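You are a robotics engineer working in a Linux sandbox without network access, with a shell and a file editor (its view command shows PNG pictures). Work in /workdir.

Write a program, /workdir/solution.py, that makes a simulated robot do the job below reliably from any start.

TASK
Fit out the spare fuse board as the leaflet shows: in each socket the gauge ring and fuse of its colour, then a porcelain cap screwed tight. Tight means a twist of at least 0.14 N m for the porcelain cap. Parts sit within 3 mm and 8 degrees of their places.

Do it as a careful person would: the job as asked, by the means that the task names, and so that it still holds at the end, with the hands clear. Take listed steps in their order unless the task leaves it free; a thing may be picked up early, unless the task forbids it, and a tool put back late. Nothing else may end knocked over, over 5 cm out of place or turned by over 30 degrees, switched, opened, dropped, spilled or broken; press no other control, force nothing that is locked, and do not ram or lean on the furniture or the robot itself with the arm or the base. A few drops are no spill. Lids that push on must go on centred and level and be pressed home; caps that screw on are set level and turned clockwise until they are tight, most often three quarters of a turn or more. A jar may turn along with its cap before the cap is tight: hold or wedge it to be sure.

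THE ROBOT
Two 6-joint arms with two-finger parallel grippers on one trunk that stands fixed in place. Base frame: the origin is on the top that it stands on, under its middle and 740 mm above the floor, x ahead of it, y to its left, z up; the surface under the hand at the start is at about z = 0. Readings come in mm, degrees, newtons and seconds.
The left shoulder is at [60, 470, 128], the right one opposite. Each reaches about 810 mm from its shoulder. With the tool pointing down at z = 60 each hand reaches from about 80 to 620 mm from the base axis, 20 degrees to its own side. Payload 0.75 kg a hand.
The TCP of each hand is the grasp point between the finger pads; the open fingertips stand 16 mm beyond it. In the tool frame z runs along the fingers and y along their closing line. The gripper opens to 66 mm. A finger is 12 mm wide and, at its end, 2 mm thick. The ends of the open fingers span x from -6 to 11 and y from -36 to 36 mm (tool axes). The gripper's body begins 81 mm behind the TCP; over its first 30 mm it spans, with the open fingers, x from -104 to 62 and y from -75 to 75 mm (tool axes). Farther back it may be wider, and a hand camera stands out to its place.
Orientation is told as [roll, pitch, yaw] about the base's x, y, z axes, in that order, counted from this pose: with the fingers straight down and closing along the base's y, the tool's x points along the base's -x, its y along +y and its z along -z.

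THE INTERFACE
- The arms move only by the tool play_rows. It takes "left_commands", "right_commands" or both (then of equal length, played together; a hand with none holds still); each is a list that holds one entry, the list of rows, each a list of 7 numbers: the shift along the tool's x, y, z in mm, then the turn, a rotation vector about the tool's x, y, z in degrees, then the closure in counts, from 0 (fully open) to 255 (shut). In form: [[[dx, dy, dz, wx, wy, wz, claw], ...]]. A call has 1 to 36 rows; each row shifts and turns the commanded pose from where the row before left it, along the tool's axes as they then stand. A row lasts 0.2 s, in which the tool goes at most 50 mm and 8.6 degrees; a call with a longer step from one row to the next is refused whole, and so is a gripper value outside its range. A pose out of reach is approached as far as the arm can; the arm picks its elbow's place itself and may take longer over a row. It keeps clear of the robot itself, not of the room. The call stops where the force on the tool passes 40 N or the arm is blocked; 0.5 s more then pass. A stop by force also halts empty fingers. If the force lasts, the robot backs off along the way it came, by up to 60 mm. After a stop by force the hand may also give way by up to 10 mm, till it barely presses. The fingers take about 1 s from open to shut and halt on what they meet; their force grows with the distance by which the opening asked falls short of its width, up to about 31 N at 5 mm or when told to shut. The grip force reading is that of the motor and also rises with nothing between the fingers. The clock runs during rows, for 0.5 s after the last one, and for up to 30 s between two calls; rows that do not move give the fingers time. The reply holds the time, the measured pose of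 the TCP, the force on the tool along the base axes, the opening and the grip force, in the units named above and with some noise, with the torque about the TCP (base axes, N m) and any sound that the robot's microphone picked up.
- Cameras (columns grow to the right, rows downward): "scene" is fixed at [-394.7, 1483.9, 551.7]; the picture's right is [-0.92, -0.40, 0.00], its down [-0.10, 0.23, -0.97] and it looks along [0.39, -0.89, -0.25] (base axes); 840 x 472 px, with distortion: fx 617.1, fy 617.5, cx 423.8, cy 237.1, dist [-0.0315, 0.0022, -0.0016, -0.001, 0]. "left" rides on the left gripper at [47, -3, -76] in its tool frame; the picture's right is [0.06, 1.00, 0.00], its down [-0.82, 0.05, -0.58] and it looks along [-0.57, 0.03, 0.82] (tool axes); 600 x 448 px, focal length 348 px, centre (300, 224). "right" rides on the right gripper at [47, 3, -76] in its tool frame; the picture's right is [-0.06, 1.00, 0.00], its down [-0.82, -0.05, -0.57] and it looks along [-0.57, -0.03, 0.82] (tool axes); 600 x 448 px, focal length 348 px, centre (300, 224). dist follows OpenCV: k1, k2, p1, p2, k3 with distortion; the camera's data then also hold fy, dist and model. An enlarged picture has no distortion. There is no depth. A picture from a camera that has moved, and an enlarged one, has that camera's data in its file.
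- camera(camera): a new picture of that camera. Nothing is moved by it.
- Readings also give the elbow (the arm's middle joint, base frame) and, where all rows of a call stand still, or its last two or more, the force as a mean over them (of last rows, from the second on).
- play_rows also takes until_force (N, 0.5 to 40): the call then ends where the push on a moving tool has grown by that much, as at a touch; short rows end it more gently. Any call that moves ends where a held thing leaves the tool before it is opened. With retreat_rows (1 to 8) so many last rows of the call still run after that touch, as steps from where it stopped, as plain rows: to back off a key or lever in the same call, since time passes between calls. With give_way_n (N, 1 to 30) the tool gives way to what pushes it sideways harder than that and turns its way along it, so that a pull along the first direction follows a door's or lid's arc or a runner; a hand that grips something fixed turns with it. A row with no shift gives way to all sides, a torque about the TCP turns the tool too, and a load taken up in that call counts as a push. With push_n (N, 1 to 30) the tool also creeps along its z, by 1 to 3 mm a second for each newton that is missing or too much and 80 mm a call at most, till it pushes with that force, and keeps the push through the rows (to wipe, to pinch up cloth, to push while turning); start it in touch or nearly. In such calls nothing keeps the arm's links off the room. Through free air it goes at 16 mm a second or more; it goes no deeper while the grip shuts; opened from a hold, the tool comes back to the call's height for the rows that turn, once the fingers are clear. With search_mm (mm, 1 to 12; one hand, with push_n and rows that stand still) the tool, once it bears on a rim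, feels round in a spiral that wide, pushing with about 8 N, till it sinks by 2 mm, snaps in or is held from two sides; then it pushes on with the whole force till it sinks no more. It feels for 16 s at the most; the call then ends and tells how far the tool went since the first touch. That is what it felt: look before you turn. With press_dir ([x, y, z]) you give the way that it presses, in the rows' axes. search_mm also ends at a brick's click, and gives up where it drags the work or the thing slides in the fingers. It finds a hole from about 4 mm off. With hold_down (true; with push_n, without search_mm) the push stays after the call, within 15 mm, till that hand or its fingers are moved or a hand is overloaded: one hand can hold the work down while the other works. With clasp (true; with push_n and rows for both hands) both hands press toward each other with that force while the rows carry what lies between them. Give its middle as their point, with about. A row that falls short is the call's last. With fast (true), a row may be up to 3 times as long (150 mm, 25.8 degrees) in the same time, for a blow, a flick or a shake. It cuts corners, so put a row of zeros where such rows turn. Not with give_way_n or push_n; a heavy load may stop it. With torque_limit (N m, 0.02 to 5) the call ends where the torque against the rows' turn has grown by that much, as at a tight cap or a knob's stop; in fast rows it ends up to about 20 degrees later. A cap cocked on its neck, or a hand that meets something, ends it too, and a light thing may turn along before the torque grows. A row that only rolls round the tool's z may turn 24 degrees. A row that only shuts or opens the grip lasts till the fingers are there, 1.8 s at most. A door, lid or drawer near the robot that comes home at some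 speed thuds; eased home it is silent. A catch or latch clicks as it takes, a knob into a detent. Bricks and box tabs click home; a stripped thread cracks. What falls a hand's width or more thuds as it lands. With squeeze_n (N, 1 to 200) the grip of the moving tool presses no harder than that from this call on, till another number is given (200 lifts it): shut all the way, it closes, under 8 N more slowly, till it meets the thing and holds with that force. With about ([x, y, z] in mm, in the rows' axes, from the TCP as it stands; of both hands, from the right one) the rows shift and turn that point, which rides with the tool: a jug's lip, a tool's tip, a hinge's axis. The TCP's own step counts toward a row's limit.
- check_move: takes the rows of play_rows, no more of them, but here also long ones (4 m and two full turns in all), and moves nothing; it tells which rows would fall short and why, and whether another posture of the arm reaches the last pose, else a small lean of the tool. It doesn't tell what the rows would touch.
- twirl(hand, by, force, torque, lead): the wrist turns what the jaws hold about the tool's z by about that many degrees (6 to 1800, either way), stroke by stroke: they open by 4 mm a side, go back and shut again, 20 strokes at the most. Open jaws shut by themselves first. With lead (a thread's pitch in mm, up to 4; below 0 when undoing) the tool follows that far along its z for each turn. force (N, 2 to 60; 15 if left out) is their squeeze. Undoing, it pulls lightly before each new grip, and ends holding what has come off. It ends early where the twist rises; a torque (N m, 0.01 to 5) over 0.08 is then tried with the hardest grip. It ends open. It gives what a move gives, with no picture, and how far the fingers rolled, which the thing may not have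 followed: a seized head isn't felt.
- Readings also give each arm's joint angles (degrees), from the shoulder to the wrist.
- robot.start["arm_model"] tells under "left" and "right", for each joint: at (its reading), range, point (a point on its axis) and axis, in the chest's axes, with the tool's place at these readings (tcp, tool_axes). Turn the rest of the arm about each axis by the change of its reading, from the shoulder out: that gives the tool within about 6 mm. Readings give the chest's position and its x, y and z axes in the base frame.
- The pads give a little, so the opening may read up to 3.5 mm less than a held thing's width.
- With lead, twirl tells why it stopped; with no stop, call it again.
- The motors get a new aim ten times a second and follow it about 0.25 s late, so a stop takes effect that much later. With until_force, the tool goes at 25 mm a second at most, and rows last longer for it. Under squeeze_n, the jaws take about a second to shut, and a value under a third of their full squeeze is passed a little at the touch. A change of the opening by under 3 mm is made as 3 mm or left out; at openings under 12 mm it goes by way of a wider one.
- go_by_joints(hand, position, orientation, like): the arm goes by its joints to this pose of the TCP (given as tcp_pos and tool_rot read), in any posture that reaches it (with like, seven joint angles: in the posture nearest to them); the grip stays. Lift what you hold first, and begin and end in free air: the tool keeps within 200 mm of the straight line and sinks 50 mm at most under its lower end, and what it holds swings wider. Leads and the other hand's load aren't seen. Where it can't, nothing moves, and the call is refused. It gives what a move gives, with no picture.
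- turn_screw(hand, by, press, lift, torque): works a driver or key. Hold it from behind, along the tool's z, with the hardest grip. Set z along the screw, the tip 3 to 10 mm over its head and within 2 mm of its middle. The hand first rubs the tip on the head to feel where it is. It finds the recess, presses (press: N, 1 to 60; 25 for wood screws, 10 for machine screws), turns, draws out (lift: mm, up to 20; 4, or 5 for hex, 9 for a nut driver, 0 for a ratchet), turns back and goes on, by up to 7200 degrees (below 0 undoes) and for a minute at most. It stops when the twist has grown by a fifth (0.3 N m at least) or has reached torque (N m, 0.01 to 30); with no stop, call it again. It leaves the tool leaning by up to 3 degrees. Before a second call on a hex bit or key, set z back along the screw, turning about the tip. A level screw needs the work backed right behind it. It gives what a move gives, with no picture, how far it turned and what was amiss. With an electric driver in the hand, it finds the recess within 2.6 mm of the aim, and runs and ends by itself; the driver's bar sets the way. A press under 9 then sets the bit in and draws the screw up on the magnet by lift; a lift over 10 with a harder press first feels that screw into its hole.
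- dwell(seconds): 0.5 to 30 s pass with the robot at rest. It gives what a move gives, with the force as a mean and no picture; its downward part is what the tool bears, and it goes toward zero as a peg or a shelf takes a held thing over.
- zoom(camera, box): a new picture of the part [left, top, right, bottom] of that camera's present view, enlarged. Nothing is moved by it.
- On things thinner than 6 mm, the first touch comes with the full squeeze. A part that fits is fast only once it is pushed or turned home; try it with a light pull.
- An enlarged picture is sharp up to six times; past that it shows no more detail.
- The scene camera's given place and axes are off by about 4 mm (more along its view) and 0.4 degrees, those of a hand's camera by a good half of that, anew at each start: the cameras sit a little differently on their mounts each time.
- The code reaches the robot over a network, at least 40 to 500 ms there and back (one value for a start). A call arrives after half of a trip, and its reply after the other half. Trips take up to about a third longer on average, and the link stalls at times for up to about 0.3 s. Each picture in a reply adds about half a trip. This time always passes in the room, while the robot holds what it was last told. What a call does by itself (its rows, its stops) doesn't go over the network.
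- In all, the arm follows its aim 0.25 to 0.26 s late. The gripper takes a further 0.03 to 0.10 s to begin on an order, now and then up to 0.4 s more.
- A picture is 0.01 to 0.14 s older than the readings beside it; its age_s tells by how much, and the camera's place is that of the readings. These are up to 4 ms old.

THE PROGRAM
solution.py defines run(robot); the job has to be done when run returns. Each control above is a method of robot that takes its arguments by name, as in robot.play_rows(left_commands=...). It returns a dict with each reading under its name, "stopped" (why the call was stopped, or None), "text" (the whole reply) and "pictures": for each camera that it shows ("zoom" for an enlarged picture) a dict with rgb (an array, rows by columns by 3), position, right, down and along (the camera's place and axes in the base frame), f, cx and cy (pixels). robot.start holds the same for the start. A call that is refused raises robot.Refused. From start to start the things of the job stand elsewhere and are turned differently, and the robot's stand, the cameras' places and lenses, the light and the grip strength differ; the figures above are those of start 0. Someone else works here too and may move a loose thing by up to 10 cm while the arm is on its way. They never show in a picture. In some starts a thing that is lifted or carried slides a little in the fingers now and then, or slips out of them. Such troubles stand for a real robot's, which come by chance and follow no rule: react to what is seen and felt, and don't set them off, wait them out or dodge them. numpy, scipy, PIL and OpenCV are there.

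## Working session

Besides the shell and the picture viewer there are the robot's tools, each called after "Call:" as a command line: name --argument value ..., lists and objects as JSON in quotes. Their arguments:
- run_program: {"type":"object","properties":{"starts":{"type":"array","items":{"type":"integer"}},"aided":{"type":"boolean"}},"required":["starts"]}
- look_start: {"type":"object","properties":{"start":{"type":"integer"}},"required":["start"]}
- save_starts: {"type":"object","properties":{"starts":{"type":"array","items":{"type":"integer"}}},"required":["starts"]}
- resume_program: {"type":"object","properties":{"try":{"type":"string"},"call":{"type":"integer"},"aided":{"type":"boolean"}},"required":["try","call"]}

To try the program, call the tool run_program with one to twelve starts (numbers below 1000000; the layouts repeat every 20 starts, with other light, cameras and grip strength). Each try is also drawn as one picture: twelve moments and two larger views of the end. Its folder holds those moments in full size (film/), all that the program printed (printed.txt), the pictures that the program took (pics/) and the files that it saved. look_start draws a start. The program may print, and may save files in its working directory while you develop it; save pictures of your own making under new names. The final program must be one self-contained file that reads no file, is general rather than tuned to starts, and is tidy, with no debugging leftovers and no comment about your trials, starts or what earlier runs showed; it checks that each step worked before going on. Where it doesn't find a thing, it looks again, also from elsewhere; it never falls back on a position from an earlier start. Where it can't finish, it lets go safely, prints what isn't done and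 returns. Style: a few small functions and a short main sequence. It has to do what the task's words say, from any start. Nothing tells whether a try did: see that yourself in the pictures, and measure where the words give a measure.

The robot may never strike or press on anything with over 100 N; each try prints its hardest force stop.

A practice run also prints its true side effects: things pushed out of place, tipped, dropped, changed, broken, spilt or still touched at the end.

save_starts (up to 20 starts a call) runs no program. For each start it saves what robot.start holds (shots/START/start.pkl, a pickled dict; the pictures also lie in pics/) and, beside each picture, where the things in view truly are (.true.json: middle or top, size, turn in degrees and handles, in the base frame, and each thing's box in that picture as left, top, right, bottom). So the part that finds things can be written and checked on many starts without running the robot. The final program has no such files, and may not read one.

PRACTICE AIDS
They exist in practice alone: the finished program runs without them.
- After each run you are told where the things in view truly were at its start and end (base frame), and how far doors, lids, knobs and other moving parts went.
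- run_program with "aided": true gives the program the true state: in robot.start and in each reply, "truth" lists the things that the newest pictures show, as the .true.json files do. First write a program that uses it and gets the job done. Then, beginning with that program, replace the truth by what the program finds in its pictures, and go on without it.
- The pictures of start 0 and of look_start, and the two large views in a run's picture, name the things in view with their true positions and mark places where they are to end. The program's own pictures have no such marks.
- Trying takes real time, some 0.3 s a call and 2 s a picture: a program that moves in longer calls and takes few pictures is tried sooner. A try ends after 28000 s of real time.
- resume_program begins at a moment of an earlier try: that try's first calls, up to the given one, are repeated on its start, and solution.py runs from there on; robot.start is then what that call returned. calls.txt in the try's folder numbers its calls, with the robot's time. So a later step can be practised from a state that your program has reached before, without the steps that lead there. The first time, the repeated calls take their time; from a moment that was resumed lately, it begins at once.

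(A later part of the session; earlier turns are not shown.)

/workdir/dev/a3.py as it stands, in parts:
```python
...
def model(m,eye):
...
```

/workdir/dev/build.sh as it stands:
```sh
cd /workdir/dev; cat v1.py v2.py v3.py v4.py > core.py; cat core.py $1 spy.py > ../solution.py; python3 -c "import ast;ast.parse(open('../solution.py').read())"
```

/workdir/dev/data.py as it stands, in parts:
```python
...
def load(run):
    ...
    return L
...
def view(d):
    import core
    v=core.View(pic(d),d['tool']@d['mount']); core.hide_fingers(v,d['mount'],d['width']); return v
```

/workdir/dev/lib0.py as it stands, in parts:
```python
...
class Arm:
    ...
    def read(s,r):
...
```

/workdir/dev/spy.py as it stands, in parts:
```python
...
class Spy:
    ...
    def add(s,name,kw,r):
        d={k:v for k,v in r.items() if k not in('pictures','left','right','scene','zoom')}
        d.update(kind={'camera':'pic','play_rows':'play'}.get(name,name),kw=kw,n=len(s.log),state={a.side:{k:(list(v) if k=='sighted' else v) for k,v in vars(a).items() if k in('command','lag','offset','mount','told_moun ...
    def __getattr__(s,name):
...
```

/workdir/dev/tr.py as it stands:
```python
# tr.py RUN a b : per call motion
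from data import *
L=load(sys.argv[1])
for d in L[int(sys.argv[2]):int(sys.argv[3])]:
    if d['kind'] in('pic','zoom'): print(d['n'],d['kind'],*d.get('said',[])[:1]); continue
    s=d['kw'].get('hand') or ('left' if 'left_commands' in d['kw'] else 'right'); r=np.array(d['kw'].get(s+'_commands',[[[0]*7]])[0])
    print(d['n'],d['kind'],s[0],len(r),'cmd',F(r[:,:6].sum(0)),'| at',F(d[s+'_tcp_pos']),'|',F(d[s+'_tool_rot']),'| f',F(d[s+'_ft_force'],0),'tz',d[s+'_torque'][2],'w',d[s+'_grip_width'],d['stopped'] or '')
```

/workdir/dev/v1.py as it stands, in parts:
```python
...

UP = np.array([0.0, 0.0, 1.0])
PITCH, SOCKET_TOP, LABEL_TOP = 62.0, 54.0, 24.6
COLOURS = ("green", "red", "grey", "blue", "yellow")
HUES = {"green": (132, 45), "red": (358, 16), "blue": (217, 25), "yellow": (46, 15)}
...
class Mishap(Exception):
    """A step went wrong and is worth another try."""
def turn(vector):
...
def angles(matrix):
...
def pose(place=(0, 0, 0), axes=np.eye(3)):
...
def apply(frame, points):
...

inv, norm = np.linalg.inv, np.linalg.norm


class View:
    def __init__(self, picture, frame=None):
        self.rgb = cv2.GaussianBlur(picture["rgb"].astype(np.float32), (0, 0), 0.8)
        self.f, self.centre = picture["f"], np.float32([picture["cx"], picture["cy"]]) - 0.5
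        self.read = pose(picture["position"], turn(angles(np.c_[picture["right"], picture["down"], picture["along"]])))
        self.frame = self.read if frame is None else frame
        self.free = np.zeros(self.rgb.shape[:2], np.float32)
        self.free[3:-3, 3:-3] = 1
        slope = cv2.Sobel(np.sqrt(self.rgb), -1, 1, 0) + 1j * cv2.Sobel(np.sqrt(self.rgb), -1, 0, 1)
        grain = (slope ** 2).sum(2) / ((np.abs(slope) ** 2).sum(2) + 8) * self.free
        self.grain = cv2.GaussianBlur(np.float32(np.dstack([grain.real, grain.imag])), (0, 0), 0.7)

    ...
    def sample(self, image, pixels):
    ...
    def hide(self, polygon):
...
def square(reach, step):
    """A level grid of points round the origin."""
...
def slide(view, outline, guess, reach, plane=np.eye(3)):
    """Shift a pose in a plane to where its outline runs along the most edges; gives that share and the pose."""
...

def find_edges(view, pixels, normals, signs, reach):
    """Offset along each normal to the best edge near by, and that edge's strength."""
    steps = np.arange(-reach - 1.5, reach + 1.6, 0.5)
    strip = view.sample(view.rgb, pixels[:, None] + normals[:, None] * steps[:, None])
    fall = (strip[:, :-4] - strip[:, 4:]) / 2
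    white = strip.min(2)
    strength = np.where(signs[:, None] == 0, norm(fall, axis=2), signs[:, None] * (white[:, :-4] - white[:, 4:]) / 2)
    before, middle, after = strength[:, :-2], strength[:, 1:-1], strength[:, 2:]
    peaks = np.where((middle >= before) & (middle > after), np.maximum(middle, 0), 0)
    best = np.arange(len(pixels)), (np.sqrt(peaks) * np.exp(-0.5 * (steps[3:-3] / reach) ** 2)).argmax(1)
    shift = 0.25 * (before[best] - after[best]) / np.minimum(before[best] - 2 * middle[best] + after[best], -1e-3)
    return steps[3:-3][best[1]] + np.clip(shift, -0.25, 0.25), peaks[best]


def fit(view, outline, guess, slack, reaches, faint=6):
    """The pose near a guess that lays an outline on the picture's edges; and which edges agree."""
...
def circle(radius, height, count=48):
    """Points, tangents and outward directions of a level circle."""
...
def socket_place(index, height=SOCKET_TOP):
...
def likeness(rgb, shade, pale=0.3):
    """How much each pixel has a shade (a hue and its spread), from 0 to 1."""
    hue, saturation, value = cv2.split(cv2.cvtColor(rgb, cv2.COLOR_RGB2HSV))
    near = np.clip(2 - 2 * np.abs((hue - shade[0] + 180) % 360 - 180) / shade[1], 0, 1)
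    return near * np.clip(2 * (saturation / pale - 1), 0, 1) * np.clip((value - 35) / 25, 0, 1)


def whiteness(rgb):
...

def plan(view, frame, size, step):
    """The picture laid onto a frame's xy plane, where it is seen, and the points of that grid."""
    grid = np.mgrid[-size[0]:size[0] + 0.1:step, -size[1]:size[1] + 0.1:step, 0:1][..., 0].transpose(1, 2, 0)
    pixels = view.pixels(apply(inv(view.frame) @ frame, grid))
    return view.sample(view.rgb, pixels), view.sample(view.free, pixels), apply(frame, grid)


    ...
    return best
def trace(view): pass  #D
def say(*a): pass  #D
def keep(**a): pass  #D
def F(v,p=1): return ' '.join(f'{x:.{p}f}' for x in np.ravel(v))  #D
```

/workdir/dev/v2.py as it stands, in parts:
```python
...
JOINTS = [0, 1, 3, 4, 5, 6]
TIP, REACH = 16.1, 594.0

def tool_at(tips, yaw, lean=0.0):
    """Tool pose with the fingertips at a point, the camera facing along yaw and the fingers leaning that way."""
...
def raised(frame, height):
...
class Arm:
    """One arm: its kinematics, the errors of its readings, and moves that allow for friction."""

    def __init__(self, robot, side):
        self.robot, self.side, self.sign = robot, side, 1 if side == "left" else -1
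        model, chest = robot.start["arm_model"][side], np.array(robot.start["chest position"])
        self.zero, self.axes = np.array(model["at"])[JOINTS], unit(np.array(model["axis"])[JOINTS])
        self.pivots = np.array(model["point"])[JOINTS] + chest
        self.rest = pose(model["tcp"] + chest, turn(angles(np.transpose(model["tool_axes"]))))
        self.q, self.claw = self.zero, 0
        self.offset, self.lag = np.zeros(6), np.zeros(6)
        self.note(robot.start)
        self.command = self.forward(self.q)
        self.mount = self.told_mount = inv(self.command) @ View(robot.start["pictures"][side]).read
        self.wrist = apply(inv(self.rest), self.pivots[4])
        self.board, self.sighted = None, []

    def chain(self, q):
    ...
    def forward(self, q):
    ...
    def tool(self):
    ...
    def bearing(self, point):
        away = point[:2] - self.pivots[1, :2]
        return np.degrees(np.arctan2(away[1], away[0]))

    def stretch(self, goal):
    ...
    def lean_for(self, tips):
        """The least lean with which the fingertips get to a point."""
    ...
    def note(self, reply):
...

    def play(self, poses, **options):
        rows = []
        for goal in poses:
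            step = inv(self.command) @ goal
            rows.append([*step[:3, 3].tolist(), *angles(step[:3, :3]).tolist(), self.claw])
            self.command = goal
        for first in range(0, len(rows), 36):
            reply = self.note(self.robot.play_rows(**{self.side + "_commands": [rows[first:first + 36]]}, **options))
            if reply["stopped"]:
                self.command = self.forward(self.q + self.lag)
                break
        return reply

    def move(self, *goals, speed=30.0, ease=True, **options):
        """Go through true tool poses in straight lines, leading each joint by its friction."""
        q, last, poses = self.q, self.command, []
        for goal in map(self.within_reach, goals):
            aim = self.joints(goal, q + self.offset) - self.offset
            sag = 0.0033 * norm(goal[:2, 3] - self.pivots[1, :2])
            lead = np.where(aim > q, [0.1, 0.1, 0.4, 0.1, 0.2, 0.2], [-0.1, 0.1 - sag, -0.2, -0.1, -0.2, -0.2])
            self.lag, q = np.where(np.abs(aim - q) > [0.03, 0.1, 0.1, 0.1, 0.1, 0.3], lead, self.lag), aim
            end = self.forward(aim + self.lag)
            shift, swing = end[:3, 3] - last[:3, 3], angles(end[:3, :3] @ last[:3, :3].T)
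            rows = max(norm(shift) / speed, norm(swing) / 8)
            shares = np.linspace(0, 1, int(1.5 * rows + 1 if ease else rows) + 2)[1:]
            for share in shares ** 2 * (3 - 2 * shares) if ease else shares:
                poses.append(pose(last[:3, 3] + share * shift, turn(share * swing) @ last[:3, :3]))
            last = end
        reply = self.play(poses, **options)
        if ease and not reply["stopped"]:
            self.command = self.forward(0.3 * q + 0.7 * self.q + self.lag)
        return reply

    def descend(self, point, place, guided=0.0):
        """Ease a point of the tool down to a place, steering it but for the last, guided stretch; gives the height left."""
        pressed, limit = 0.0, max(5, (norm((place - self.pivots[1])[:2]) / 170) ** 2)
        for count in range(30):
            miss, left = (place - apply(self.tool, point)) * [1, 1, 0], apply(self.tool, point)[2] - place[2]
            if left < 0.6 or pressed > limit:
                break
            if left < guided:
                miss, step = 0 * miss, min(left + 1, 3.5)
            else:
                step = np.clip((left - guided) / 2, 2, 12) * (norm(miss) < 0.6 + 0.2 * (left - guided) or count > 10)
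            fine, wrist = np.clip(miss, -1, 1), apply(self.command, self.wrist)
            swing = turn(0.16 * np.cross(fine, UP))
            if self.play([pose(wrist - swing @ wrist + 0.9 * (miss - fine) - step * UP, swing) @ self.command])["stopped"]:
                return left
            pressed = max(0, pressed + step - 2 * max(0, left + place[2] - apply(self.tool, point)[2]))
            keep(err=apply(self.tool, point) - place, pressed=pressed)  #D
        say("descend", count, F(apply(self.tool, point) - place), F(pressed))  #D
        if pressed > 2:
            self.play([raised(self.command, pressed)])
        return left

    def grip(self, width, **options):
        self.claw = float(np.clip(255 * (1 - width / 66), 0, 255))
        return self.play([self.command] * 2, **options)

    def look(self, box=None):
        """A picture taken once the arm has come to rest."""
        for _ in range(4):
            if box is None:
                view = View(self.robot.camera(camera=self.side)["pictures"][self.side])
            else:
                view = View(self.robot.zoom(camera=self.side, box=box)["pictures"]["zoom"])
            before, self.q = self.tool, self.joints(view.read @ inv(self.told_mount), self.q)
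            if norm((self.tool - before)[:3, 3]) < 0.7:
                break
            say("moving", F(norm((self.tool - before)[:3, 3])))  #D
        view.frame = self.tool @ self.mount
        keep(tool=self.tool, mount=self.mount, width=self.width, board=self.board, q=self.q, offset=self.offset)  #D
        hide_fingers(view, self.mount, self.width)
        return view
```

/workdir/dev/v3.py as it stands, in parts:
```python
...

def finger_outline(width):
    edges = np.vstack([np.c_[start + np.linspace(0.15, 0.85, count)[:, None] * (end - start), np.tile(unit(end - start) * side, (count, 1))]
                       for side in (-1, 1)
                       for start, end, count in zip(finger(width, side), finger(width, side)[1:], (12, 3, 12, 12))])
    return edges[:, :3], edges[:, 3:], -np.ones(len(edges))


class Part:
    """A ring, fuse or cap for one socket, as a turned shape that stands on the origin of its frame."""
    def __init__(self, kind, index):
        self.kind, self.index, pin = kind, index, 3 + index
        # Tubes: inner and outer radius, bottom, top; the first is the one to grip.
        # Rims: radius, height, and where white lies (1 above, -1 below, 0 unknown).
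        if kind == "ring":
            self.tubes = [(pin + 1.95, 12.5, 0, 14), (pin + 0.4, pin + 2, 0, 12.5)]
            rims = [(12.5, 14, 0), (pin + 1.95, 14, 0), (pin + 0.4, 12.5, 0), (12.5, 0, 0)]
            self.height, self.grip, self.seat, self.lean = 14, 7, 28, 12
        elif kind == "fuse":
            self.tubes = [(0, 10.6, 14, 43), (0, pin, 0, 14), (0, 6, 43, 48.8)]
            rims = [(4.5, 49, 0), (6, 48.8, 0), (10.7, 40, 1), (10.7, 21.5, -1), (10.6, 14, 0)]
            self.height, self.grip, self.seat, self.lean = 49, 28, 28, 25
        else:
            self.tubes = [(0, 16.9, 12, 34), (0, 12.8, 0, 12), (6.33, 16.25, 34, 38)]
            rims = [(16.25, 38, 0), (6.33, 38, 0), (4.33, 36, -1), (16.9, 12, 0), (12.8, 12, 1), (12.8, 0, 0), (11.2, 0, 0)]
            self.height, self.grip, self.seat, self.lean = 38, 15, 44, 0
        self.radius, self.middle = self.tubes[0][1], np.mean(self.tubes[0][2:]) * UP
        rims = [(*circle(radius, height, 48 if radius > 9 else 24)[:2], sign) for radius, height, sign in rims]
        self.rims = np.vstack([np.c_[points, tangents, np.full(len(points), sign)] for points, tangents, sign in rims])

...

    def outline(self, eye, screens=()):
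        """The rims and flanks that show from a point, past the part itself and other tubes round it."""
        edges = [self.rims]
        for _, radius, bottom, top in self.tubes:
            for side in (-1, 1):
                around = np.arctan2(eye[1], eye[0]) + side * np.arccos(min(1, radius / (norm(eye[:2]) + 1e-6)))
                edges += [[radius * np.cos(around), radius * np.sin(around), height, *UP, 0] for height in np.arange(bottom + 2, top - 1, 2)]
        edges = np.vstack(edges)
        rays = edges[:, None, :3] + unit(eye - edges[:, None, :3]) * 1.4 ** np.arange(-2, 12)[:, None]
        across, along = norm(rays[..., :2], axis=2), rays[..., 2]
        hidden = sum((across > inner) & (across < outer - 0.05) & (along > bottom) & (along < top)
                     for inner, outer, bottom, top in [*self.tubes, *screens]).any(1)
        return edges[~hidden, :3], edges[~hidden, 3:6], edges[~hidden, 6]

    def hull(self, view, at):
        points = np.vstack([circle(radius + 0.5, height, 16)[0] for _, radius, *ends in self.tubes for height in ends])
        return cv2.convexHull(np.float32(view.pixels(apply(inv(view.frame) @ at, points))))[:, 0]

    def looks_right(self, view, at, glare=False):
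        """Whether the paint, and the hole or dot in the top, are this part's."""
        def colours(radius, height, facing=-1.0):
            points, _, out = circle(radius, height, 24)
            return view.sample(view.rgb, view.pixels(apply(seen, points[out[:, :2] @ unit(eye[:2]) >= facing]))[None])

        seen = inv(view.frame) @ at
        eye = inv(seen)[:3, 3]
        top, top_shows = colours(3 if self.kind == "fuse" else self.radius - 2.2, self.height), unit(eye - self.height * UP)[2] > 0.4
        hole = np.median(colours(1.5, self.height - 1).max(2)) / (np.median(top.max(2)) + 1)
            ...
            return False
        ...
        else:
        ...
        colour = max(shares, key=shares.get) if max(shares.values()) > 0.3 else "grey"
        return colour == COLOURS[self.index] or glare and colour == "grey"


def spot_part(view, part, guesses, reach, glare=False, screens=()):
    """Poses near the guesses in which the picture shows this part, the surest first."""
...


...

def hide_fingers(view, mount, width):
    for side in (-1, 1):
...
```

```bash
cd /workdir/dev && python3 - <<'E'
s=open('v1.py').read()
a=s.index('def plan'); b=s.index('def trace')
s=s[:a]+'''class Board:
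    """Where the board stands and which parts sit in it."""

    def __init__(self):
        self.frame, self.fitted = pose([380, 0, 0]), []

    def socket(self, index, height=SOCKET_TOP):
        return apply(self.frame, socket_place(index, height))

    def free_spot(self, y):
        return np.array([min(220 - abs(y) / 4, self.frame[0, 3] - 145), y, 0])

    def is_clear_of(self, place):
        """Whether a place is off the board and the leaflet behind it."""
        x, y, _ = apply(inv(self.frame), place)
        return x < -60 or abs(y) > 160 + max(0, x - 60) / 2

    def spot(self, view):
        """Find the board from afar by its row of colour bars on white; gives its pose as seen, or None."""
        best = (0.12, None)
        for yaw in range(-30, 31, 3):
            places = apply(self.frame @ pose(axes=turn(yaw * UP)), square(300, 2)).reshape(301, 301, 3)
            pixels = view.pixels(apply(inv(view.frame), places + LABEL_TOP * UP))
            rgb = view.sample(view.rgb, pixels) * view.sample(view.free, pixels)[..., None]
            white, score = cv2.blur(whiteness(rgb), (31, 11)), 0
            for colour, shade in HUES.items():
                like, shift = likeness(rgb, shade), (COLOURS.index(colour) - 2) * 31
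                bar = np.maximum(cv2.blur(like, (27, 5)) - cv2.blur(like, (35, 17)), 0)
                score += np.roll(bar, (17, shift), (0, 1)) * np.minimum(0.5 + np.roll(white, (26, shift), (0, 1)), 0.8)
            if score.max() > best[0]:
                best = score.max(), pose(places.reshape(-1, 3)[score.argmax()], self.frame[:3, :3] @ turn(yaw * UP))
        return None if best[1] is None else self.refine(view, best[1], [20, 20, 20, 5, 5, 5], 120, 2)

    def sight(self, view, index):
        """Find the board in a close picture of one socket; gives its pose as seen."""
        place = socket_place(index)
        guesses = [self.frame @ pose(place, turn(yaw * UP)) @ pose(-place) for yaw in (-4, -2, 0, 2, 4)]
        at = self.refine(view, likeliest(view, board_outline, guesses, 12)[0], [4, 4, 4, 0.5, 0.5, 2], 40, index)
        if at is None:
            raise Mishap("the board is not where it was")
        return at

    def refine(self, view, rough, slack, fewest, index):
        for part in self.fitted:
            if part.seat + part.height > SOCKET_TOP:
                view.hide(part.hull(view, rough @ pose(socket_place(part.index, part.seat)), SOCKET_TOP - part.seat))
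        at, hits = fit(view, board_outline, rough, slack, (12, 8, 6, 4, 3, 2, 2))
        P = pose(socket_place(index)); d = inv(self.frame @ P) @ at @ P; say("board", hits.sum(), F(hits.mean(), 2), "d", F(d[:3, 3]), "r", F(angles(d[:3, :3])))  #D
        if hits.sum() < fewest or hits.mean() < 0.52:
            return None
        self.frame = pose(apply(at, socket_place(index)), turn(angles(at[:3, :3]) * UP)) @ pose(-socket_place(index))
        return at
'''+s[b:]
s=s.replace('''def find_edges(''','''def likeliest(view, outline, guesses, reach, plane=np.eye(3)):
    """The guesses, each slid to its best place, the best first."""
    return [at for _, at in sorted((slide(view, outline, guess, reach, plane) for guess in guesses), key=lambda item: -item[0])]


def find_edges(''')
s=s.replace('''inv, norm = np.linalg.inv, np.linalg.norm
''','''def heading(x, y):
    return np.degrees(np.arctan2(y, x))


def wrapped(angle):
    return (angle + 180) % 360 - 180
''').replace('UP = np.array','inv, norm = np.linalg.inv, np.linalg.norm\nUP = np.array').replace("np.abs((hue - shade[0] + 180) % 360 - 180)","np.abs(wrapped(hue - shade[0]))")
open('v1.py','w').write(s)

s=open('v2.py').read()
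s=s.replace('''    def __init__(self, robot, side):
        self.robot, self.side, self.sign = robot, side, 1 if side == "left" else -1''','''    def __init__(self, robot, side, board):
        self.robot, self.side, self.sign, self.board = robot, side, 1 if side == "left" else -1, board''')
s=s.replace("        self.q, self.claw = self.zero, 0\n","        self.limits = np.array(model[\"range\"])[JOINTS].T\n        self.q, self.claw, self.held, self.other = self.zero, 0, None, None\n")
s=s.replace("        self.board, self.sighted = None, []\n","")
s=s.replace('''        self.mount = self.told_mount = inv(self.command) @ View(robot.start["pictures"][side]).read
''','''        view = View(robot.start["pictures"][side])
        fingers = fit(view, partial(finger_outline, self.width), self.command, [3, 3, 3, 0.1, 0.1, 0.1], (20, 14, 10, 6, 4, 3, 2, 1.5))[0]
        self.told_mount, self.mount = inv(self.command) @ view.frame, inv(fingers) @ view.frame
''')
s=s.replace("view.read @ inv(self.told_mount)","view.frame @ inv(self.told_mount)").replace("board=self.board, q","board=self.board.frame, held=self.held, q")
s=s.replace('''        away = point[:2] - self.pivots[1, :2]
        return np.degrees(np.arctan2(away[1], away[0]))
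''','''        return heading(*(point - self.pivots[1])[:2])

    def distance(self, point):
        return norm((point - self.pivots[1])[:2])

    def roll(self, goal):
        """How far the wrist is wound in a pose."""
        return wrapped(heading(goal[1, 1], -goal[0, 1]) - self.bearing(goal[:3, 3]))
''')
s=s.replace("0.0033 * norm(goal[:2, 3] - self.pivots[1, :2])","0.0033 * self.distance(goal[:3, 3])").replace("(norm((place - self.pivots[1])[:2]) / 170)","(self.distance(place) / 170)")
a=s.index('    def play'); b=s.index('    def move')
s=s[:a]+'''    def play(self, poses, **options):
        for first in range(0, len(poses), 36):
            batch = poses[first:first + 36]
            steps = [inv(last) @ goal for last, goal in zip([self.command, *batch], batch)]
            rows = [[*step[:3, 3].tolist(), *angles(step[:3, :3]).tolist(), float(self.claw)] for step in steps]
            reply = self.note(self.robot.play_rows(**{self.side + "_commands": [rows]}, **options))
            self.command = self.forward(self.q) if reply["stopped"] else batch[-1]
            if reply["stopped"]:
                break
        if reply["stopped"] and "torque" not in reply["stopped"]:
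            raise Mishap(reply["stopped"])
        if self.held is not None and self.width < 15:
            raise Mishap("it slipped out of the fingers")
        return reply

'''+s[b:]
s=s.replace('''            sag = 0.0033''','''            if (aim < self.limits[0] + 1).any() or (aim > self.limits[1] - 1).any():
                raise Mishap("a joint would pass its limit")
            sag = 0.0033''')
s=s.replace('''            if self.play([pose(wrist - swing @ wrist + 0.9 * (miss - fine) - step * UP, swing) @ self.command])["stopped"]:
                return left
''','''            self.play([pose(wrist - swing @ wrist + 0.9 * (miss - fine) - step * UP, swing) @ self.command])
''')
s=s.replace('''    def grip(self, width, **options):
        self.claw = float(np.clip(255 * (1 - width / 66), 0, 255))
        return self.play([self.command] * 2, **options)
''','''    def grip(self, opening, **options):
        self.opening = opening
        self.play([self.command] * 2, **options)
''').replace("float(self.claw)]","255 * (1 - self.opening / WIDE)]").replace("self.q, self.claw, self.held, self.other = self.zero, 0,","self.q, self.opening, self.held, self.other = self.zero, WIDE,").replace("TIP, REACH = 16.1, 594.0","TIP, WIDE, REACH = 16.1, 66.0, 594.0")
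open('v2.py','w').write(s)
s=open('v1.py').read()
s=s.replace("def __init__(self, picture, frame=None):","def __init__(self, picture):").replace("self.read = pose(","self.frame = pose(").replace("        self.frame = self.read if frame is None else frame\n","")
open('v1.py','w').write(s)

s=open('v3.py').read()
s=s.replace("def finger_outline(width):","def finger_outline(width, eye):")
s=s.replace('''    def hull(self, view, at):
        points = np.vstack([circle(radius + 0.5, height, 16)[0] for''','''    def hull(self, view, at, lowest=0):
        points = np.vstack([circle(radius + 0.5, max(height, lowest), 16)[0] for''')
s=s.replace('''        rims = [(*circle''','''        self.place, self.misses, self.inserted = np.array([330, -340 if kind == "cap" else 340, 0]), 0, False
        rims = [(*circle''')
s=s.replace('''    def outline(self, eye, screens''','''    def resting(self, place, yaw=0, tilt=0):
        """Its pose at rest on a place: upright (tilt 0), on its side (90) or upside down (180)."""
        height = {0: self.middle[2], 90: self.radius, 180: self.height - self.middle[2]}[abs(tilt)]
        return self.posed(place + height * UP, yaw, tilt)

    def posed(self, middle, yaw, tilt):
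        return pose(middle, turn(yaw * UP) @ turn([0, tilt, 0])) @ pose(-self.middle)

    def outline(self, eye, screens''')
a=s.index('def spot_part'); b=s.index('def hide_fingers')
s=s[:a]+'''def matches(view, outline, guesses, reach):
    """Fits of an outline near the guesses, as sureness, number of edges that agree, and pose; the surest first."""
    fits = []
    for at in likeliest(view, outline, guesses, reach)[:40]:
        tilt, size = 0.5 if at[2, 2] > 0.7 else 5, max(1, 250 / norm((at - view.frame)[:3, 3]))
        at, hits = fit(view, outline, at, [2 * size] * 3 + [tilt, tilt, 0.01], (3 * size, 2 * size, 3, 2, 2))
        fits.append((hits.mean() + slide(view, outline, at, 0)[0], hits.sum(), at))
    return sorted(fits, key=lambda item: -item[0])


def spot_part(view, part, guesses, reach, glare=False):
    """Poses near the guesses in which the picture shows this part, the surest first."""
    found = []
    for sureness, count, at in matches(view, part.outline, guesses, reach):
        apart = all(norm(apply(at, part.middle) - apply(other, part.middle)) > 1.8 * part.radius for other in found)
        if not found and apart and (sureness > .9 or len(guesses) == 1): say("spot", F(apply(at, part.middle)), "tilt", F(np.degrees(np.arccos(at[2, 2].clip(-1, 1))), 0), count, F(sureness, 2), part.looks_right(view, at, glare)) if reach != 20 or part.looks_right(view, at) else 0  #D
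        if sureness > 0.9 and count > 45 and apart and part.looks_right(view, at, glare):
            found.append(at)
    return found


'''+s[b:]
open('v3.py','w').write(s)
E
cat > v4.py <<'E'


CLEAR = 112.0
STANCES = [(0, 0), (0, 180)] + [(yaw, 90) for yaw in range(0, 360, 15)]


def travel(arm, goal):
    """Up, across and down to a pose, with the wrist unwound on the way and the other arm out of it."""
    if abs(goal[1, 3]) < 300 and abs(arm.other.tool[1, 3]) < 300:
        park(arm.other)
    way = []
    for each in (arm.tool, goal):
        tips, roll = apply(each, TIP * UP), arm.roll(each)
        over = [raised(each, CLEAR - tips[2])] * int(tips[2] < CLEAR - 4 and each[2, 2] < -0.85)
        if abs(roll) > 80 or each[2, 2] >= -0.85:
            over.append(tool_at(np.r_[tips[:2], max(tips[2], CLEAR)], arm.bearing(tips)))
        way += over if each is not goal else over[::-1]
    arm.move(*way, goal)


def look_from(arm, tips, yaw=0.0, lean=0.0):
    arm.opening = WIDE
    travel(arm, tool_at(tips, yaw, lean))
    return arm.look()


def park(arm):
    travel(arm, tool_at(np.array([250, 340 * arm.sign, 190]), 0))


def find_board(arm):
    """Look from one place after another till the board shows; gives its pose as seen."""
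    for x, y in ((-50, 90), (-120, 90), (20, 120), (-50, 0), (-120, 200)):
        at = arm.board.spot(look_from(arm, apply(arm.board.frame, [x, y * arm.sign, 200]), 0, -5))
        if at is not None:
            return at
    raise Mishap("the board is not in sight")


def calibrate(arms, attempt):
    """Learn the errors of the joints' readings, and the board's place, from views of the board."""
    board, sights = arms[0].board, []
    for number, arm in enumerate(arms):
        for tips, yaw, lean in ((None, 0, 0), ([-60, 60, 140], 0, 0), ([-170, 60, 150], 0, 15), ([-130, 200, 170], -45, 10)):
            if tips is None:
                at = find_board(arm)
            else:
                tips = apply(board.frame, np.multiply(tips, [1, arm.sign, 1]) + 8 * attempt * UP)
                at = board.spot(look_from(arm, tips, yaw * arm.sign, lean))
            if at is not None:
                sights.append((number, arm.q, inv(arm.tool) @ at))

    def misfit(values):
        frame, offsets = pose([*values[:2], 0], turn(values[2] * UP)), values[3:].reshape(2, 6)
        errors = [inv(frame) @ arms[number].forward(q + offsets[number]) @ seen for number, q, seen in sights]
        return np.concatenate([values[3:] / 2] + [np.r_[error[:3, 3], 3 * angles(error[:3, :3])] for error in errors])

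    best = least_squares(misfit, np.r_[board.frame[:2, 3], np.zeros(13)], loss="soft_l1", f_scale=2)
    say("cal", len(sights), F(best.x), "|", F(np.abs(best.fun[12:]).max()))  #D
    if len(sights) < 7 - attempt or np.abs(best.fun).max() > 7 + 2 * attempt:
        raise Mishap("the views of the board disagree")
    board.frame = pose([*best.x[:2], 0], turn(best.x[2] * UP))
    arms[0].offset, arms[1].offset = best.x[3:].reshape(2, 6)


def grip_yaw(arm, part, at):
    """Along a lying part; else clear of the leaflet, and another way after each miss."""
    bearing = arm.bearing(at[:3, 3])
    if abs(at[2, 2]) < 0.7:
        return bearing + np.clip(wrapped(heading(*at[:2, 2]) - bearing), -165, 165)
    return bearing * (at[0, 3] < arm.board.frame[0, 3]) + 55 * arm.sign * (part.misses % 3)


def inspect(arm, part, at):
    """Bring the hand over a part; gives its pose as seen from there, or None."""
    middle = apply(at, part.middle)
    view = look_from(arm, middle + (part.height / 2 + 45) * UP, grip_yaw(arm, part, at))
    guesses = [at] + [part.resting(np.r_[middle[:2], 3], *stance) for stance in STANCES if at[2, 2] < 0.7]
    return next(iter(spot_part(view, part, guesses, 16)), None)


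def find(arms, part, tumbled):
    """Search the table, from where the part was last; gives the arm that is now over it, and its pose."""
    for arm in sorted(arms, key=lambda arm: -arm.sign * part.place[1]):
        lookouts = [part.place[:2] - [50, 0]] + [np.array([x, y * arm.sign]) for x in range(60, 500, 95) for y in (310, 100, 520)]
        for tips in [np.r_[each, 210] for each in sorted(lookouts, key=lambda each: norm(each - lookouts[0]))]:
            if not 140 < arm.distance(tips) < 540:
                continue
            view = look_from(arm, tips)
            places = [place for place in square(200, 40) + [tips[0] + 160, tips[1], 5]
                      if place[0] < tips[0] + 210 and 90 < arm.distance(place) < 620 and arm.board.is_clear_of(place)]
            guesses = [part.resting(place, *stance) for place in places for stance in STANCES[:None if tumbled else 1]]
            for at in sorted(spot_part(view, part, guesses, 20), key=lambda at: norm(at[:3, 3] - part.place)):
                at = inspect(arm, part, at)
                if at is not None:
                    return arm, at
                part.misses += 1
    raise Mishap("it is not in sight")


def grasp(arm, part, at, lean=0):
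    """Close in on the part, take a last look and shut the fingers on it."""
    part.place, yaw = apply(at, part.middle), grip_yaw(arm, part, at) if lean >= 0 else arm.bearing(at[:3, 3])
    part.misses += 1
    arm.opening = 2 * part.radius + 16
    arm.move(tool_at(part.place + part.middle + 8 * UP, yaw, lean), speed=15)
    at = next(iter(spot_part(arm.look(), part, [at], 6, glare=True)), None)
    if at is None:
        raise Mishap("it is not where it was")
    upright, middle = at[2, 2] > 0.7, apply(at, part.middle)
    if arm.descend(TIP * UP, apply(at, part.grip * UP) if upright else middle - 5 * UP) > 0.4 * part.radius + 1:
        raise Mishap("the fingers do not get round it")
    held = inv(arm.tool) @ part.posed(middle, yaw, heading(at[2, 2], at[:3, 2] @ turn(yaw * UP)[:, 0]))
    held[1, 3] = 0
    arm.grip(0, squeeze_n=200)
    say("gripped", F(arm.width), F(held[:3, 3]))  #D
    if abs(arm.width - 2 * part.radius + 1) > 3:
        raise Mishap("it is not in the grip")
    arm.held, part.misses = held, 0


def carry(arm, part, at):
    """Bring the held part to a pose and see how it lies in the fingers; gives the picture, or None if that is unclear."""
    travel(arm, at @ inv(arm.held))
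    view = arm.look()
    guesses = [arm.tool @ arm.held @ part.posed(part.middle, 0, tilt) for tilt in (0, -8, 8)]
    guesses = [guesses[0], *likeliest(view, part.outline, guesses, 13, arm.tool[:3, [0, 2, 1]])]
    fits = [fit(view, part.outline, guess, [2, 0.5, 2, 0.5, 3, 0.01], (10, 6, 4, 3, 2, 2)) for guess in guesses]
    at, hits = next(each for each in fits if each[1].sum() >= 0.92 * max(hits.sum() for _, hits in fits))
    d = inv(arm.tool @ arm.held) @ at; say("held", F(arm.width), hits.sum(), F(hits.mean(), 2), "d", F(d[:3, 3]), "r", F(angles(d[:3, :3])), [int(h.sum()) for _, h in fits])  #D
    if hits.sum() < 30 or hits.mean() < 0.55:
        return None
    arm.held = inv(arm.tool) @ at
    view.hide(part.hull(view, at))
    return view


def let_go(arm, part):
    arm.held = None
    arm.grip(max(arm.width, 2 * part.radius) + 14 if arm.width < WIDE - 14 else WIDE)
    arm.move(raised(arm.tool, part.height - part.grip + 12), speed=10)


def set_down(arm, part, place, lean=0):
    """Put the held part on the table, in the resting pose that comes nearest with this lean; gives that pose."""
    part.place, yaw = place, arm.bearing(place)
    axis = (tool_at(place, 0, lean) @ arm.held)[:3, 2]
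    at = part.resting(place, yaw, 90 * round(heading(axis[2], axis[0]) / 90))
    carry(arm, part, raised(at, 16))
    arm.descend(arm.held[:3, 3], at[:3, 3] - 2 * UP, 6)
    let_go(arm, part)
    return at


def revisit(arm, part, at):
    at = inspect(arm, part, at)
    if at is None:
        raise Mishap("it did not stay as it was put")
    return at


def stand_up(arm, part, at):
    """Lay a tumbled part ready on a free spot, and tip it there by quarter turns till it stands."""
    spot = arm.board.free_spot(85 * arm.sign)
    for _ in range(5):
        if at[2, 2] > 0.7:
            return at
        in_line = at[2, 2] < -0.7 or abs(wrapped(heading(*at[:2, 2]) - arm.bearing(spot))) < 12
        ready = in_line and norm((apply(at, part.middle) - spot)[:2]) < 25
        say("stand_up", F(at[2, 2]), ready)  #D
        grasp(arm, part, at, -40 * ready)
        at = revisit(arm, part, set_down(arm, part, spot, 50 * ready))
    raise Mishap("it will not stand")


def lean_at_socket(arm, part):
    return arm.lean_for(arm.board.socket(part.index, CLEAR))


def fetch(arms, part, tumbled):
    """Get the part, upright, into a hand that reaches its socket; gives that arm."""
    arm, at = find(arms, part, tumbled)
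    at = stand_up(arm, part, at)
    if lean_at_socket(arm, part) > max(part.lean, lean_at_socket(arm.other, part)):
        grasp(arm, part, at)
        at = set_down(arm, part, arm.board.free_spot(0))
        arm = arm.other
        at = revisit(arm, part, at)
    grasp(arm, part, at, lean_at_socket(arm, part))
    return arm


def insert(arm, part):
    """Aim the held part at its socket by eye and lower it in; where it meets a rim, lift it and aim again."""
    over, mouth, inside, end = {"ring": (68, 54, 51, 48), "fuse": (62, 42, 36, 29), "cap": (88, 77, 57, 50)}[part.kind]
    for _ in range(4):
        place = arm.board.socket(part.index, over)
        view = carry(arm, part, pose(place, turn(arm.bearing(place) * (lean_at_socket(arm, part) > 0) * UP)))
        if view is None:
            raise Mishap("it lies badly in the fingers")
        arm.board.sight(view, part.index)
        lowest = max(end, SOCKET_TOP + 1 - apply(inv(arm.held), TIP * UP)[2])
        if lowest + arm.descend(arm.held[:3, 3], arm.board.socket(part.index, lowest), mouth - lowest) < inside:
            part.inserted = True
            return
    raise Mishap("it does not go in")


def screw(arm, part):
    """Turn the cap clockwise about its own axis, stroke by stroke, till it is tight."""
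    held, arm.held = arm.held, None
    foot = (arm.tool @ held)[:3, 3] - 2 * UP

    def turned(angle, sunk=0.0):
        return pose(foot - sunk * UP, turn((arm.bearing(foot) + angle) * UP)) @ inv(held)

    def stroke(start, end, lead, **options):
        steps = np.linspace(start, end, int(abs(end - start) / 30) + 2)[1:]
        return arm.move(*[turned(angle, lead * (start - angle) / 360) for angle in steps], ease=False, **options)

    span = next((angle for angle in range(40, 150, 5) if max(arm.stretch(turned(side * angle)) for side in (-1, 1)) > REACH - 4), 150)
    start, total = arm.roll(arm.tool), 0
    while not stroke(start, -span, 3.6, torque_limit=0.2)["stopped"]:
        total, start = total + start + span, span
        say("stroke", F(total, 0), F((arm.tool @ held)[:3, 3] - foot))  #D
        arm.grip(46)
        held = pose(TIP * UP - apply(held, part.grip * UP)) @ held
        stroke(-span, span, 0)
        arm.grip(0, squeeze_n=24)
        if total > 1300 or abs(arm.width - 2 * part.radius + 1) > 3:
            raise Mishap("the thread does not take")
    twists = [0]
    while len(twists) < 8 and max(twists) < 0.3:
        twists.append(arm.play([arm.command @ held @ pose(axes=turn(-2 * UP)) @ inv(held)])[arm.side + "_torque"][2])
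    say("tight", F(total + start - arm.roll(arm.tool), 0), span, F(twists, 2))  #D
    if max(twists) < 0.22:
        raise Mishap("it is not tight")


def view_seat(arm, part):
    """Look into the part's socket; gives the part's pose and its height above its seat, or None if it is not there."""
    seat = pose(socket_place(part.index, part.seat))
    outline = partial(part.outline, screens=[(13.2, 21.7, -30, SOCKET_TOP - 1 - part.seat)])
    for ahead, yaw in ((10, 0), (0, -40 * arm.sign)):
        view = look_from(arm, arm.board.socket(part.index, max(part.seat + part.height, SOCKET_TOP) + 26) + [ahead, 0, 0], yaw)
        sureness, count, at = matches(view, outline, [raised(arm.board.frame @ seat, height) for height in (0, 8, 16)], 8)[0]
        say("seat", F(sureness, 2), count)  #D
        if sureness > 0.75 and count > 20:
            view.hide(part.hull(view, at, SOCKET_TOP - part.seat))
            return at, (inv(arm.board.sight(view, part.index) @ seat) @ at)[2, 3]
    part.inserted, part.place = False, arm.board.socket(part.index)
    raise Mishap("it is not in its socket")


def press_home(arm, part):
    top = arm.board.socket(part.index, part.seat + part.height)
    arm.grip(0)
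    arm.descend(TIP * UP + [2.4, 0, 0], top, 16)
    arm.move(raised(arm.tool, 25), speed=10)


def free_hands(arms, part):
    """Stand on the table what a hand still holds, and open and lift the hands."""
    for arm in arms:
        if arm.held is not None and arm.note(arm.robot.dwell(seconds=1)) and arm.width > 15:
            set_down(arm, part, arm.board.free_spot(85 * arm.sign))
        elif arm.opening < WIDE:
            part.place = part.place if arm.held is None else arm.tool[:3, 3]
            let_go(arm, part)


def fit_part(arms, part, attempt):
    """Put a part in its socket and see that it sits there; after a mishap, go on from what is then seen."""
    say("=====", part.kind, part.index, attempt)  #D
    if attempt:
        free_hands(arms, part)
        arm = min(arms, key=lambda arm: arm.distance(arm.board.socket(part.index)))
        find_board(arm)
    if not part.inserted:
        arm = fetch(arms, part, tumbled=attempt > 0)
        insert(arm, part)
    elif part.kind == "cap":
        grasp(arm, part, view_seat(arm, part)[0], lean_at_socket(arm, part))
    elif view_seat(arm, part)[1] > 5:
        press_home(arm, part)
    if part.kind == "cap":
        screw(arm, part)
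    let_go(arm, part)
    height = view_seat(arm, part)[1]
    say("height", F(height)); keep(check=(part.kind, part.index))  #D
    if height > (3 if part.kind == "cap" else 5):
        raise Mishap("it sits too high")
    arm.board.fitted.append(part)


def withdraw(arms, part, attempt):
    free_hands(arms, part)
    for arm in arms:
        park(arm)


def persist(robot, name, step, *arguments):
    """Try a step till it works, six times at most; gives whether it did."""
    for attempt in range(6):
        try:
            step(*arguments, attempt)
            return True
        except (Mishap, robot.Refused) as mishap:
            say("MISHAP", name, mishap)  #D
            print(f"{name}: {mishap}")
    return False


def run(robot):
    board = Board()
    arms = right, left = Arm(robot, "right", board), Arm(robot, "left", board)
    right.other, left.other = left, right
    parts = [Part(kind, index) for kind in ("ring", "fuse", "cap") for index in (0, 1, 4, 3, 2)]
    sockets = set(range(5)) if persist(robot, "board", calibrate, arms) else set()
    for part in parts:
        if part.index in sockets and not persist(robot, part, fit_part, arms, part):
            sockets.remove(part.index)
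            if not persist(robot, "hands", withdraw, arms, part):
                break
    persist(robot, "hands", withdraw, arms, part)
    missing = [str(part) for part in parts if part not in board.fitted]
    print("Not done: " + ", ".join(missing) if missing else "All rings, fuses and caps are fitted.")
E
grep -n "self.forward(self.q + self.lag)" old/v2.py; python3 tr.py 015_start5 541 549
```

```text
100:                self.command = self.forward(self.q + self.lag)
541 play l 2 cmd 0.0 0.0 0.0 -0.0 0.0 0.0 | at 406.8 14.4 81.6 | -0.1 -3.4 16.9 | f -14 19 -0 tz -0.05 w 32.4 
542 play l 20 cmd -1.2 6.0 -1.1 18.1 1.1 139.3 | at 407.3 15.7 81.8 | -2.8 -4.8 -28.6 | f -10 13 -4 tz -0.28 w 32.4 stopped in row 7 (left hand): the torque grew by the amount asked; the commanded pose is now the measured one
543 play l 1 cmd -0.0 0.1 -0.0 0.2 0.0 2.0 | at 407.3 15.7 81.8 | -2.8 -4.8 -28.6 | f 1 -3 0 tz 0.0 w 32.4 
544 play l 1 cmd -0.0 0.1 -0.0 0.2 0.0 2.0 | at 407.4 15.7 81.8 | -2.9 -4.9 -29.2 | f 11 -16 7 tz 0.28 w 32.4 
545 play l 1 cmd -0.0 0.1 -0.0 0.2 0.0 2.0 | at 407.4 15.7 81.8 | -2.9 -5.0 -30.8 | f 5 -8 2 tz 0.26 w 32.4 
546 play l 1 cmd -0.0 0.1 -0.0 0.2 0.0 2.0 | at 407.5 15.7 81.8 | -3.0 -5.1 -33.4 | f 11 -14 7 tz 0.25 w 32.4 
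547 play l 1 cmd -0.0 0.1 -0.0 0.2 0.0 2.0 | at 407.5 15.8 81.8 | -3.1 -5.4 -35.1 | f -6 7 -1 tz 0.29 w 32.4 
548 play l 1 cmd -0.0 0.1 -0.0 0.2 0.0 2.0 | at 407.4 15.8 81.9 | -3.2 -5.3 -36.7 | f -10 13 -2 tz 0.37 w 32.4 
```

```bash
cd /workdir/dev && sed -i "s/v=core.View(pic(d),d\['tool'\]@d\['mount'\]);/v=core.View(pic(d)); v.frame=d['tool']@d['mount'];/" data.py && sh build.sh && python3 - <<'E'
from data import *
from core import *
import types
rows=[]
for s in (0,1,7,9,5,4):
    L=load(f'015_start{s}'); st=pickle.load(open(f'../shots/{s}/start.pkl','rb')); arms={c:Arm(types.SimpleNamespace(start=st),c,None) for c in('left','right')}
    for d in L:
        if d['stopped']:
            c='left' if 'left_commands' in d['kw'] else 'right'; a=arms[c]; a.note(d); S=L[d['n']+1]['state'][c]; lagz=(S['command']-a.forward(a.q))[2,3]
            cmd=S['command']; k=0
            for e in L[d['n']+1:]:
                if c+'_commands' in e['kw']:
                    for r in e['kw'][c+'_commands'][0]: cmd=cmd@pose(r[:3],turn(r[3:6]))
                    k+=len(e['kw'][c+'_commands'][0])>2
                    if k==3: break
            if e['n']+1<len(L): rows.append((lagz,(L[e['n']+1]['state'][c]['command']-cmd)[2,3]))
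print(*[f"{a:.0f}/{b:.0f}" for a,b in sorted(rows)])
E
```

```text
-19/16 -3/2 -3/4 0/1 0/1 0/0 0/1 0/0 0/6 0/4 0/-1 0/3 0/1 0/3 0/1 0/1 0/0 0/-0 0/2 0/-1 11/-5 13/-7 13/-4 17/-4
```

```bash
cd /workdir/dev && python3 - <<'E'
def sub(s,a,b):
    assert s.count(a)==1,(s.count(a),a); return s.replace(a,b)
s=open('v3.py').read()
s=s.replace(", glare=False","").replace(", glare)",")").replace(' or glare and colour == "grey"','')
open('v3.py','w').write(s)
s=open('v4.py').read()
s=sub(s,'''    way = []
    for each in (arm.tool, goal):''','''    if norm((goal - arm.tool)[:2, 3]) < 35 and norm(angles((inv(arm.tool) @ goal)[:3, :3])) < 45:
        return arm.move(goal, speed=15)
    way = []
    for each in (arm.tool, goal):''')
s=sub(s,"    arm.move(*way, goal)","    return arm.move(*way, goal)")
s=sub(s,"    arm.opening = WIDE\n    travel(arm, tool_at(tips","    travel(arm, tool_at(tips")
a=s.index('def calibrate'); b=s.index('def grip_yaw')
s=s[:a]+'''def reconcile(arms, sights):
    """Set the joints' errors and the board's pose so that all sights of it agree; gives the worst misfit."""
    def misfit(values):
        board.frame = pose([*values[:2], 0], turn(values[2] * UP))
        arms[0].offset, arms[1].offset = np.reshape(values[3:], (2, 6))
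        errors = [inv(board.frame) @ arm.forward(q + arm.offset) @ seen for arm, q, seen in sights]
        return np.concatenate([values[3:] / 2] + [np.r_[error[:3, 3], 3 * angles(error[:3, :3])] for error in errors])

    board = arms[0].board
    return np.abs(misfit(least_squares(misfit, np.r_[board.frame[:2, 3], np.zeros(13)], loss="soft_l1", f_scale=2).x)).max()


def calibrate(arms, attempt):
    """Learn the errors of the arms' readings, and the board's place, from several views of the board."""
    board, sights = arms[0].board, []
    for arm in arms:
        at = find_board(arm)
        sights.append((arm, arm.q, inv(arm.tool) @ at))
        for x, y, z, yaw, lean in ((-60, 60, 140, 0, 0), (-170, 60, 150, 0, 15), (-130, 200, 170, -45, 10)):
            reconcile(arms, sights)
            at = board.spot(look_from(arm, apply(board.frame, [x, y * arm.sign, z + 8 * attempt]), yaw * arm.sign, lean))
            if at is not None:
                sights.append((arm, arm.q, inv(arm.tool) @ at))
    say("cal", len(sights), F(reconcile(arms, sights)), F(arms[0].offset), "|", F(arms[1].offset))  #D
    if reconcile(arms, sights) > 7 + 2 * attempt or len(sights) < 7 - attempt:
        reconcile(arms, sights[-1:])
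        raise Mishap("the views of it disagree")


'''+s[b:]
s=sub(s,'''    at = next(iter(spot_part(arm.look(), part, [at], 6, glare=True)), None)
    if at is None:
''','''    sureness, count, at = matches(arm.look(), part.outline, [at], 7)[0]
    say("last", F(apply(at, part.middle)), count, F(sureness, 2))  #D
    if sureness < 0.85 or count < 45:
''')
s=sub(s,"    arm.move(tool_at(part.place + part.middle + 8 * UP, yaw, lean), speed=15)","    travel(arm, tool_at(part.place + part.middle + 8 * UP, yaw, lean))")
s=sub(s,'''    arm.grip(max(arm.width, 2 * part.radius) + 14 if arm.width < WIDE - 14 else WIDE)
    arm.move(raised(arm.tool, part.height - part.grip + 12), speed=10)
''','''    arm.grip(2 * part.radius + 16)
    arm.move(raised(arm.tool, part.height - part.grip + 12), speed=10)
    arm.opening = WIDE
''')
s=sub(s,'''    part.inserted, part.place = False, arm.board.socket(part.index)
    raise Mishap("it is not in its socket")
''','''    return None, np.inf
''')
s=sub(s,"gives the part's pose and its height above its seat, or None if it is not there.","gives the part's pose there, or None, and its height above its seat.")
s=sub(s,"            part.inserted = True\n","            part.inserted, part.place = True, place\n")
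a=s.index('    if attempt:\n        free_hands'); b=s.index('    if part.kind == "cap":\n        screw')
s=s[:a]+'''    arm = min(arms, key=lambda arm: arm.distance(arm.board.socket(part.index)))
    if attempt:
        free_hands(arms, part)
        find_board(arm)
    at, height = view_seat(arm, part) if part.inserted else (None, np.inf)
    if at is None:
        arm = fetch(arms, part, tumbled=attempt > 0)
        insert(arm, part)
    elif part.kind == "cap":
        grasp(arm, part, at, lean_at_socket(arm, part))
    elif height > 5:
        press_home(arm, part)
'''+s[b:]
s=sub(s,'"it sits too high"','"it is not seated"')
open('v4.py','w').write(s)
s=open('spy.py').read()
s=s.replace("{k:(list(v) if k=='sighted' else v) for k,v in vars(a).items() if k in('command','lag','offset','mount','told_mount','board','claw','sighted')}","{k:((v.frame,len(v.fitted)) if k=='board' else v) for k,v in vars(a).items() if k in('command','lag','offset','mount','told_mount','board','opening','held')}")
open('spy.py','w').write(s)
E
sh build.sh; python3 -m pyflakes ../solution.py 2>&1 | head
cat > fake.py <<'E'
# dry run: ideal arm, pictures replayed from the nearest logged pose (catches plain bugs only)
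from data import *
from core import *
import core
st=pickle.load(open('../shots/0/start.pkl','rb')); b=Board(); import types
a=Arm(types.SimpleNamespace(start=st),'right',b); print(F(a.mount[:3,3]),F(a.told_mount[:3,3]),F(a.roll(a.tool)),F(a.q))
L=load('015_start0'); core.say=print; import time
for d in [d for d in L if any(t.startswith('cal') for t in d.get('said',[]))][:5]:
    t=time.time(); b.spot(view(d)); print(F(b.frame[:3,3]),F(time.time()-t))
b.fitted=[Part(k,i) for k in('ring','fuse') for i in range(5)]
d=[d for d in L if d.get('check')==('fuse',2)][0]; b.frame=d['board']; t=time.time(); b.sight(view(d),2); print(F(time.time()-t))
E
python3 fake.py
```

```text
python3.13: No module named pyflakes
43.8 0.8 -71.8 47.9 2.8 -76.4 -50.9 51.2 13.3 65.8 0.0 101.7 50.8
board 307 0.90 d 46.3 -78.3 3.4 r -4.5 -1.0 -1.9
426.3 -78.3 3.4 0.6
board 274 0.91 d -2.4 32.8 -3.9 r 0.4 -0.1 0.5
425.0 -45.4 -0.5 0.6
board 277 0.89 d -6.9 -0.5 1.6 r 0.5 -0.6 2.5
418.1 -45.8 1.2 0.6
board 397 0.83 d 0.5 -2.9 0.7 r -0.1 0.4 0.2
418.6 -48.6 1.8 0.6
board 231 0.91 d -2.3 13.1 -6.9 r 1.3 3.0 2.0
416.0 -35.5 -5.1 0.6
board 124 0.76 d 0.3 0.3 0.6 r 0.3 0.3 0.2
0.2
```

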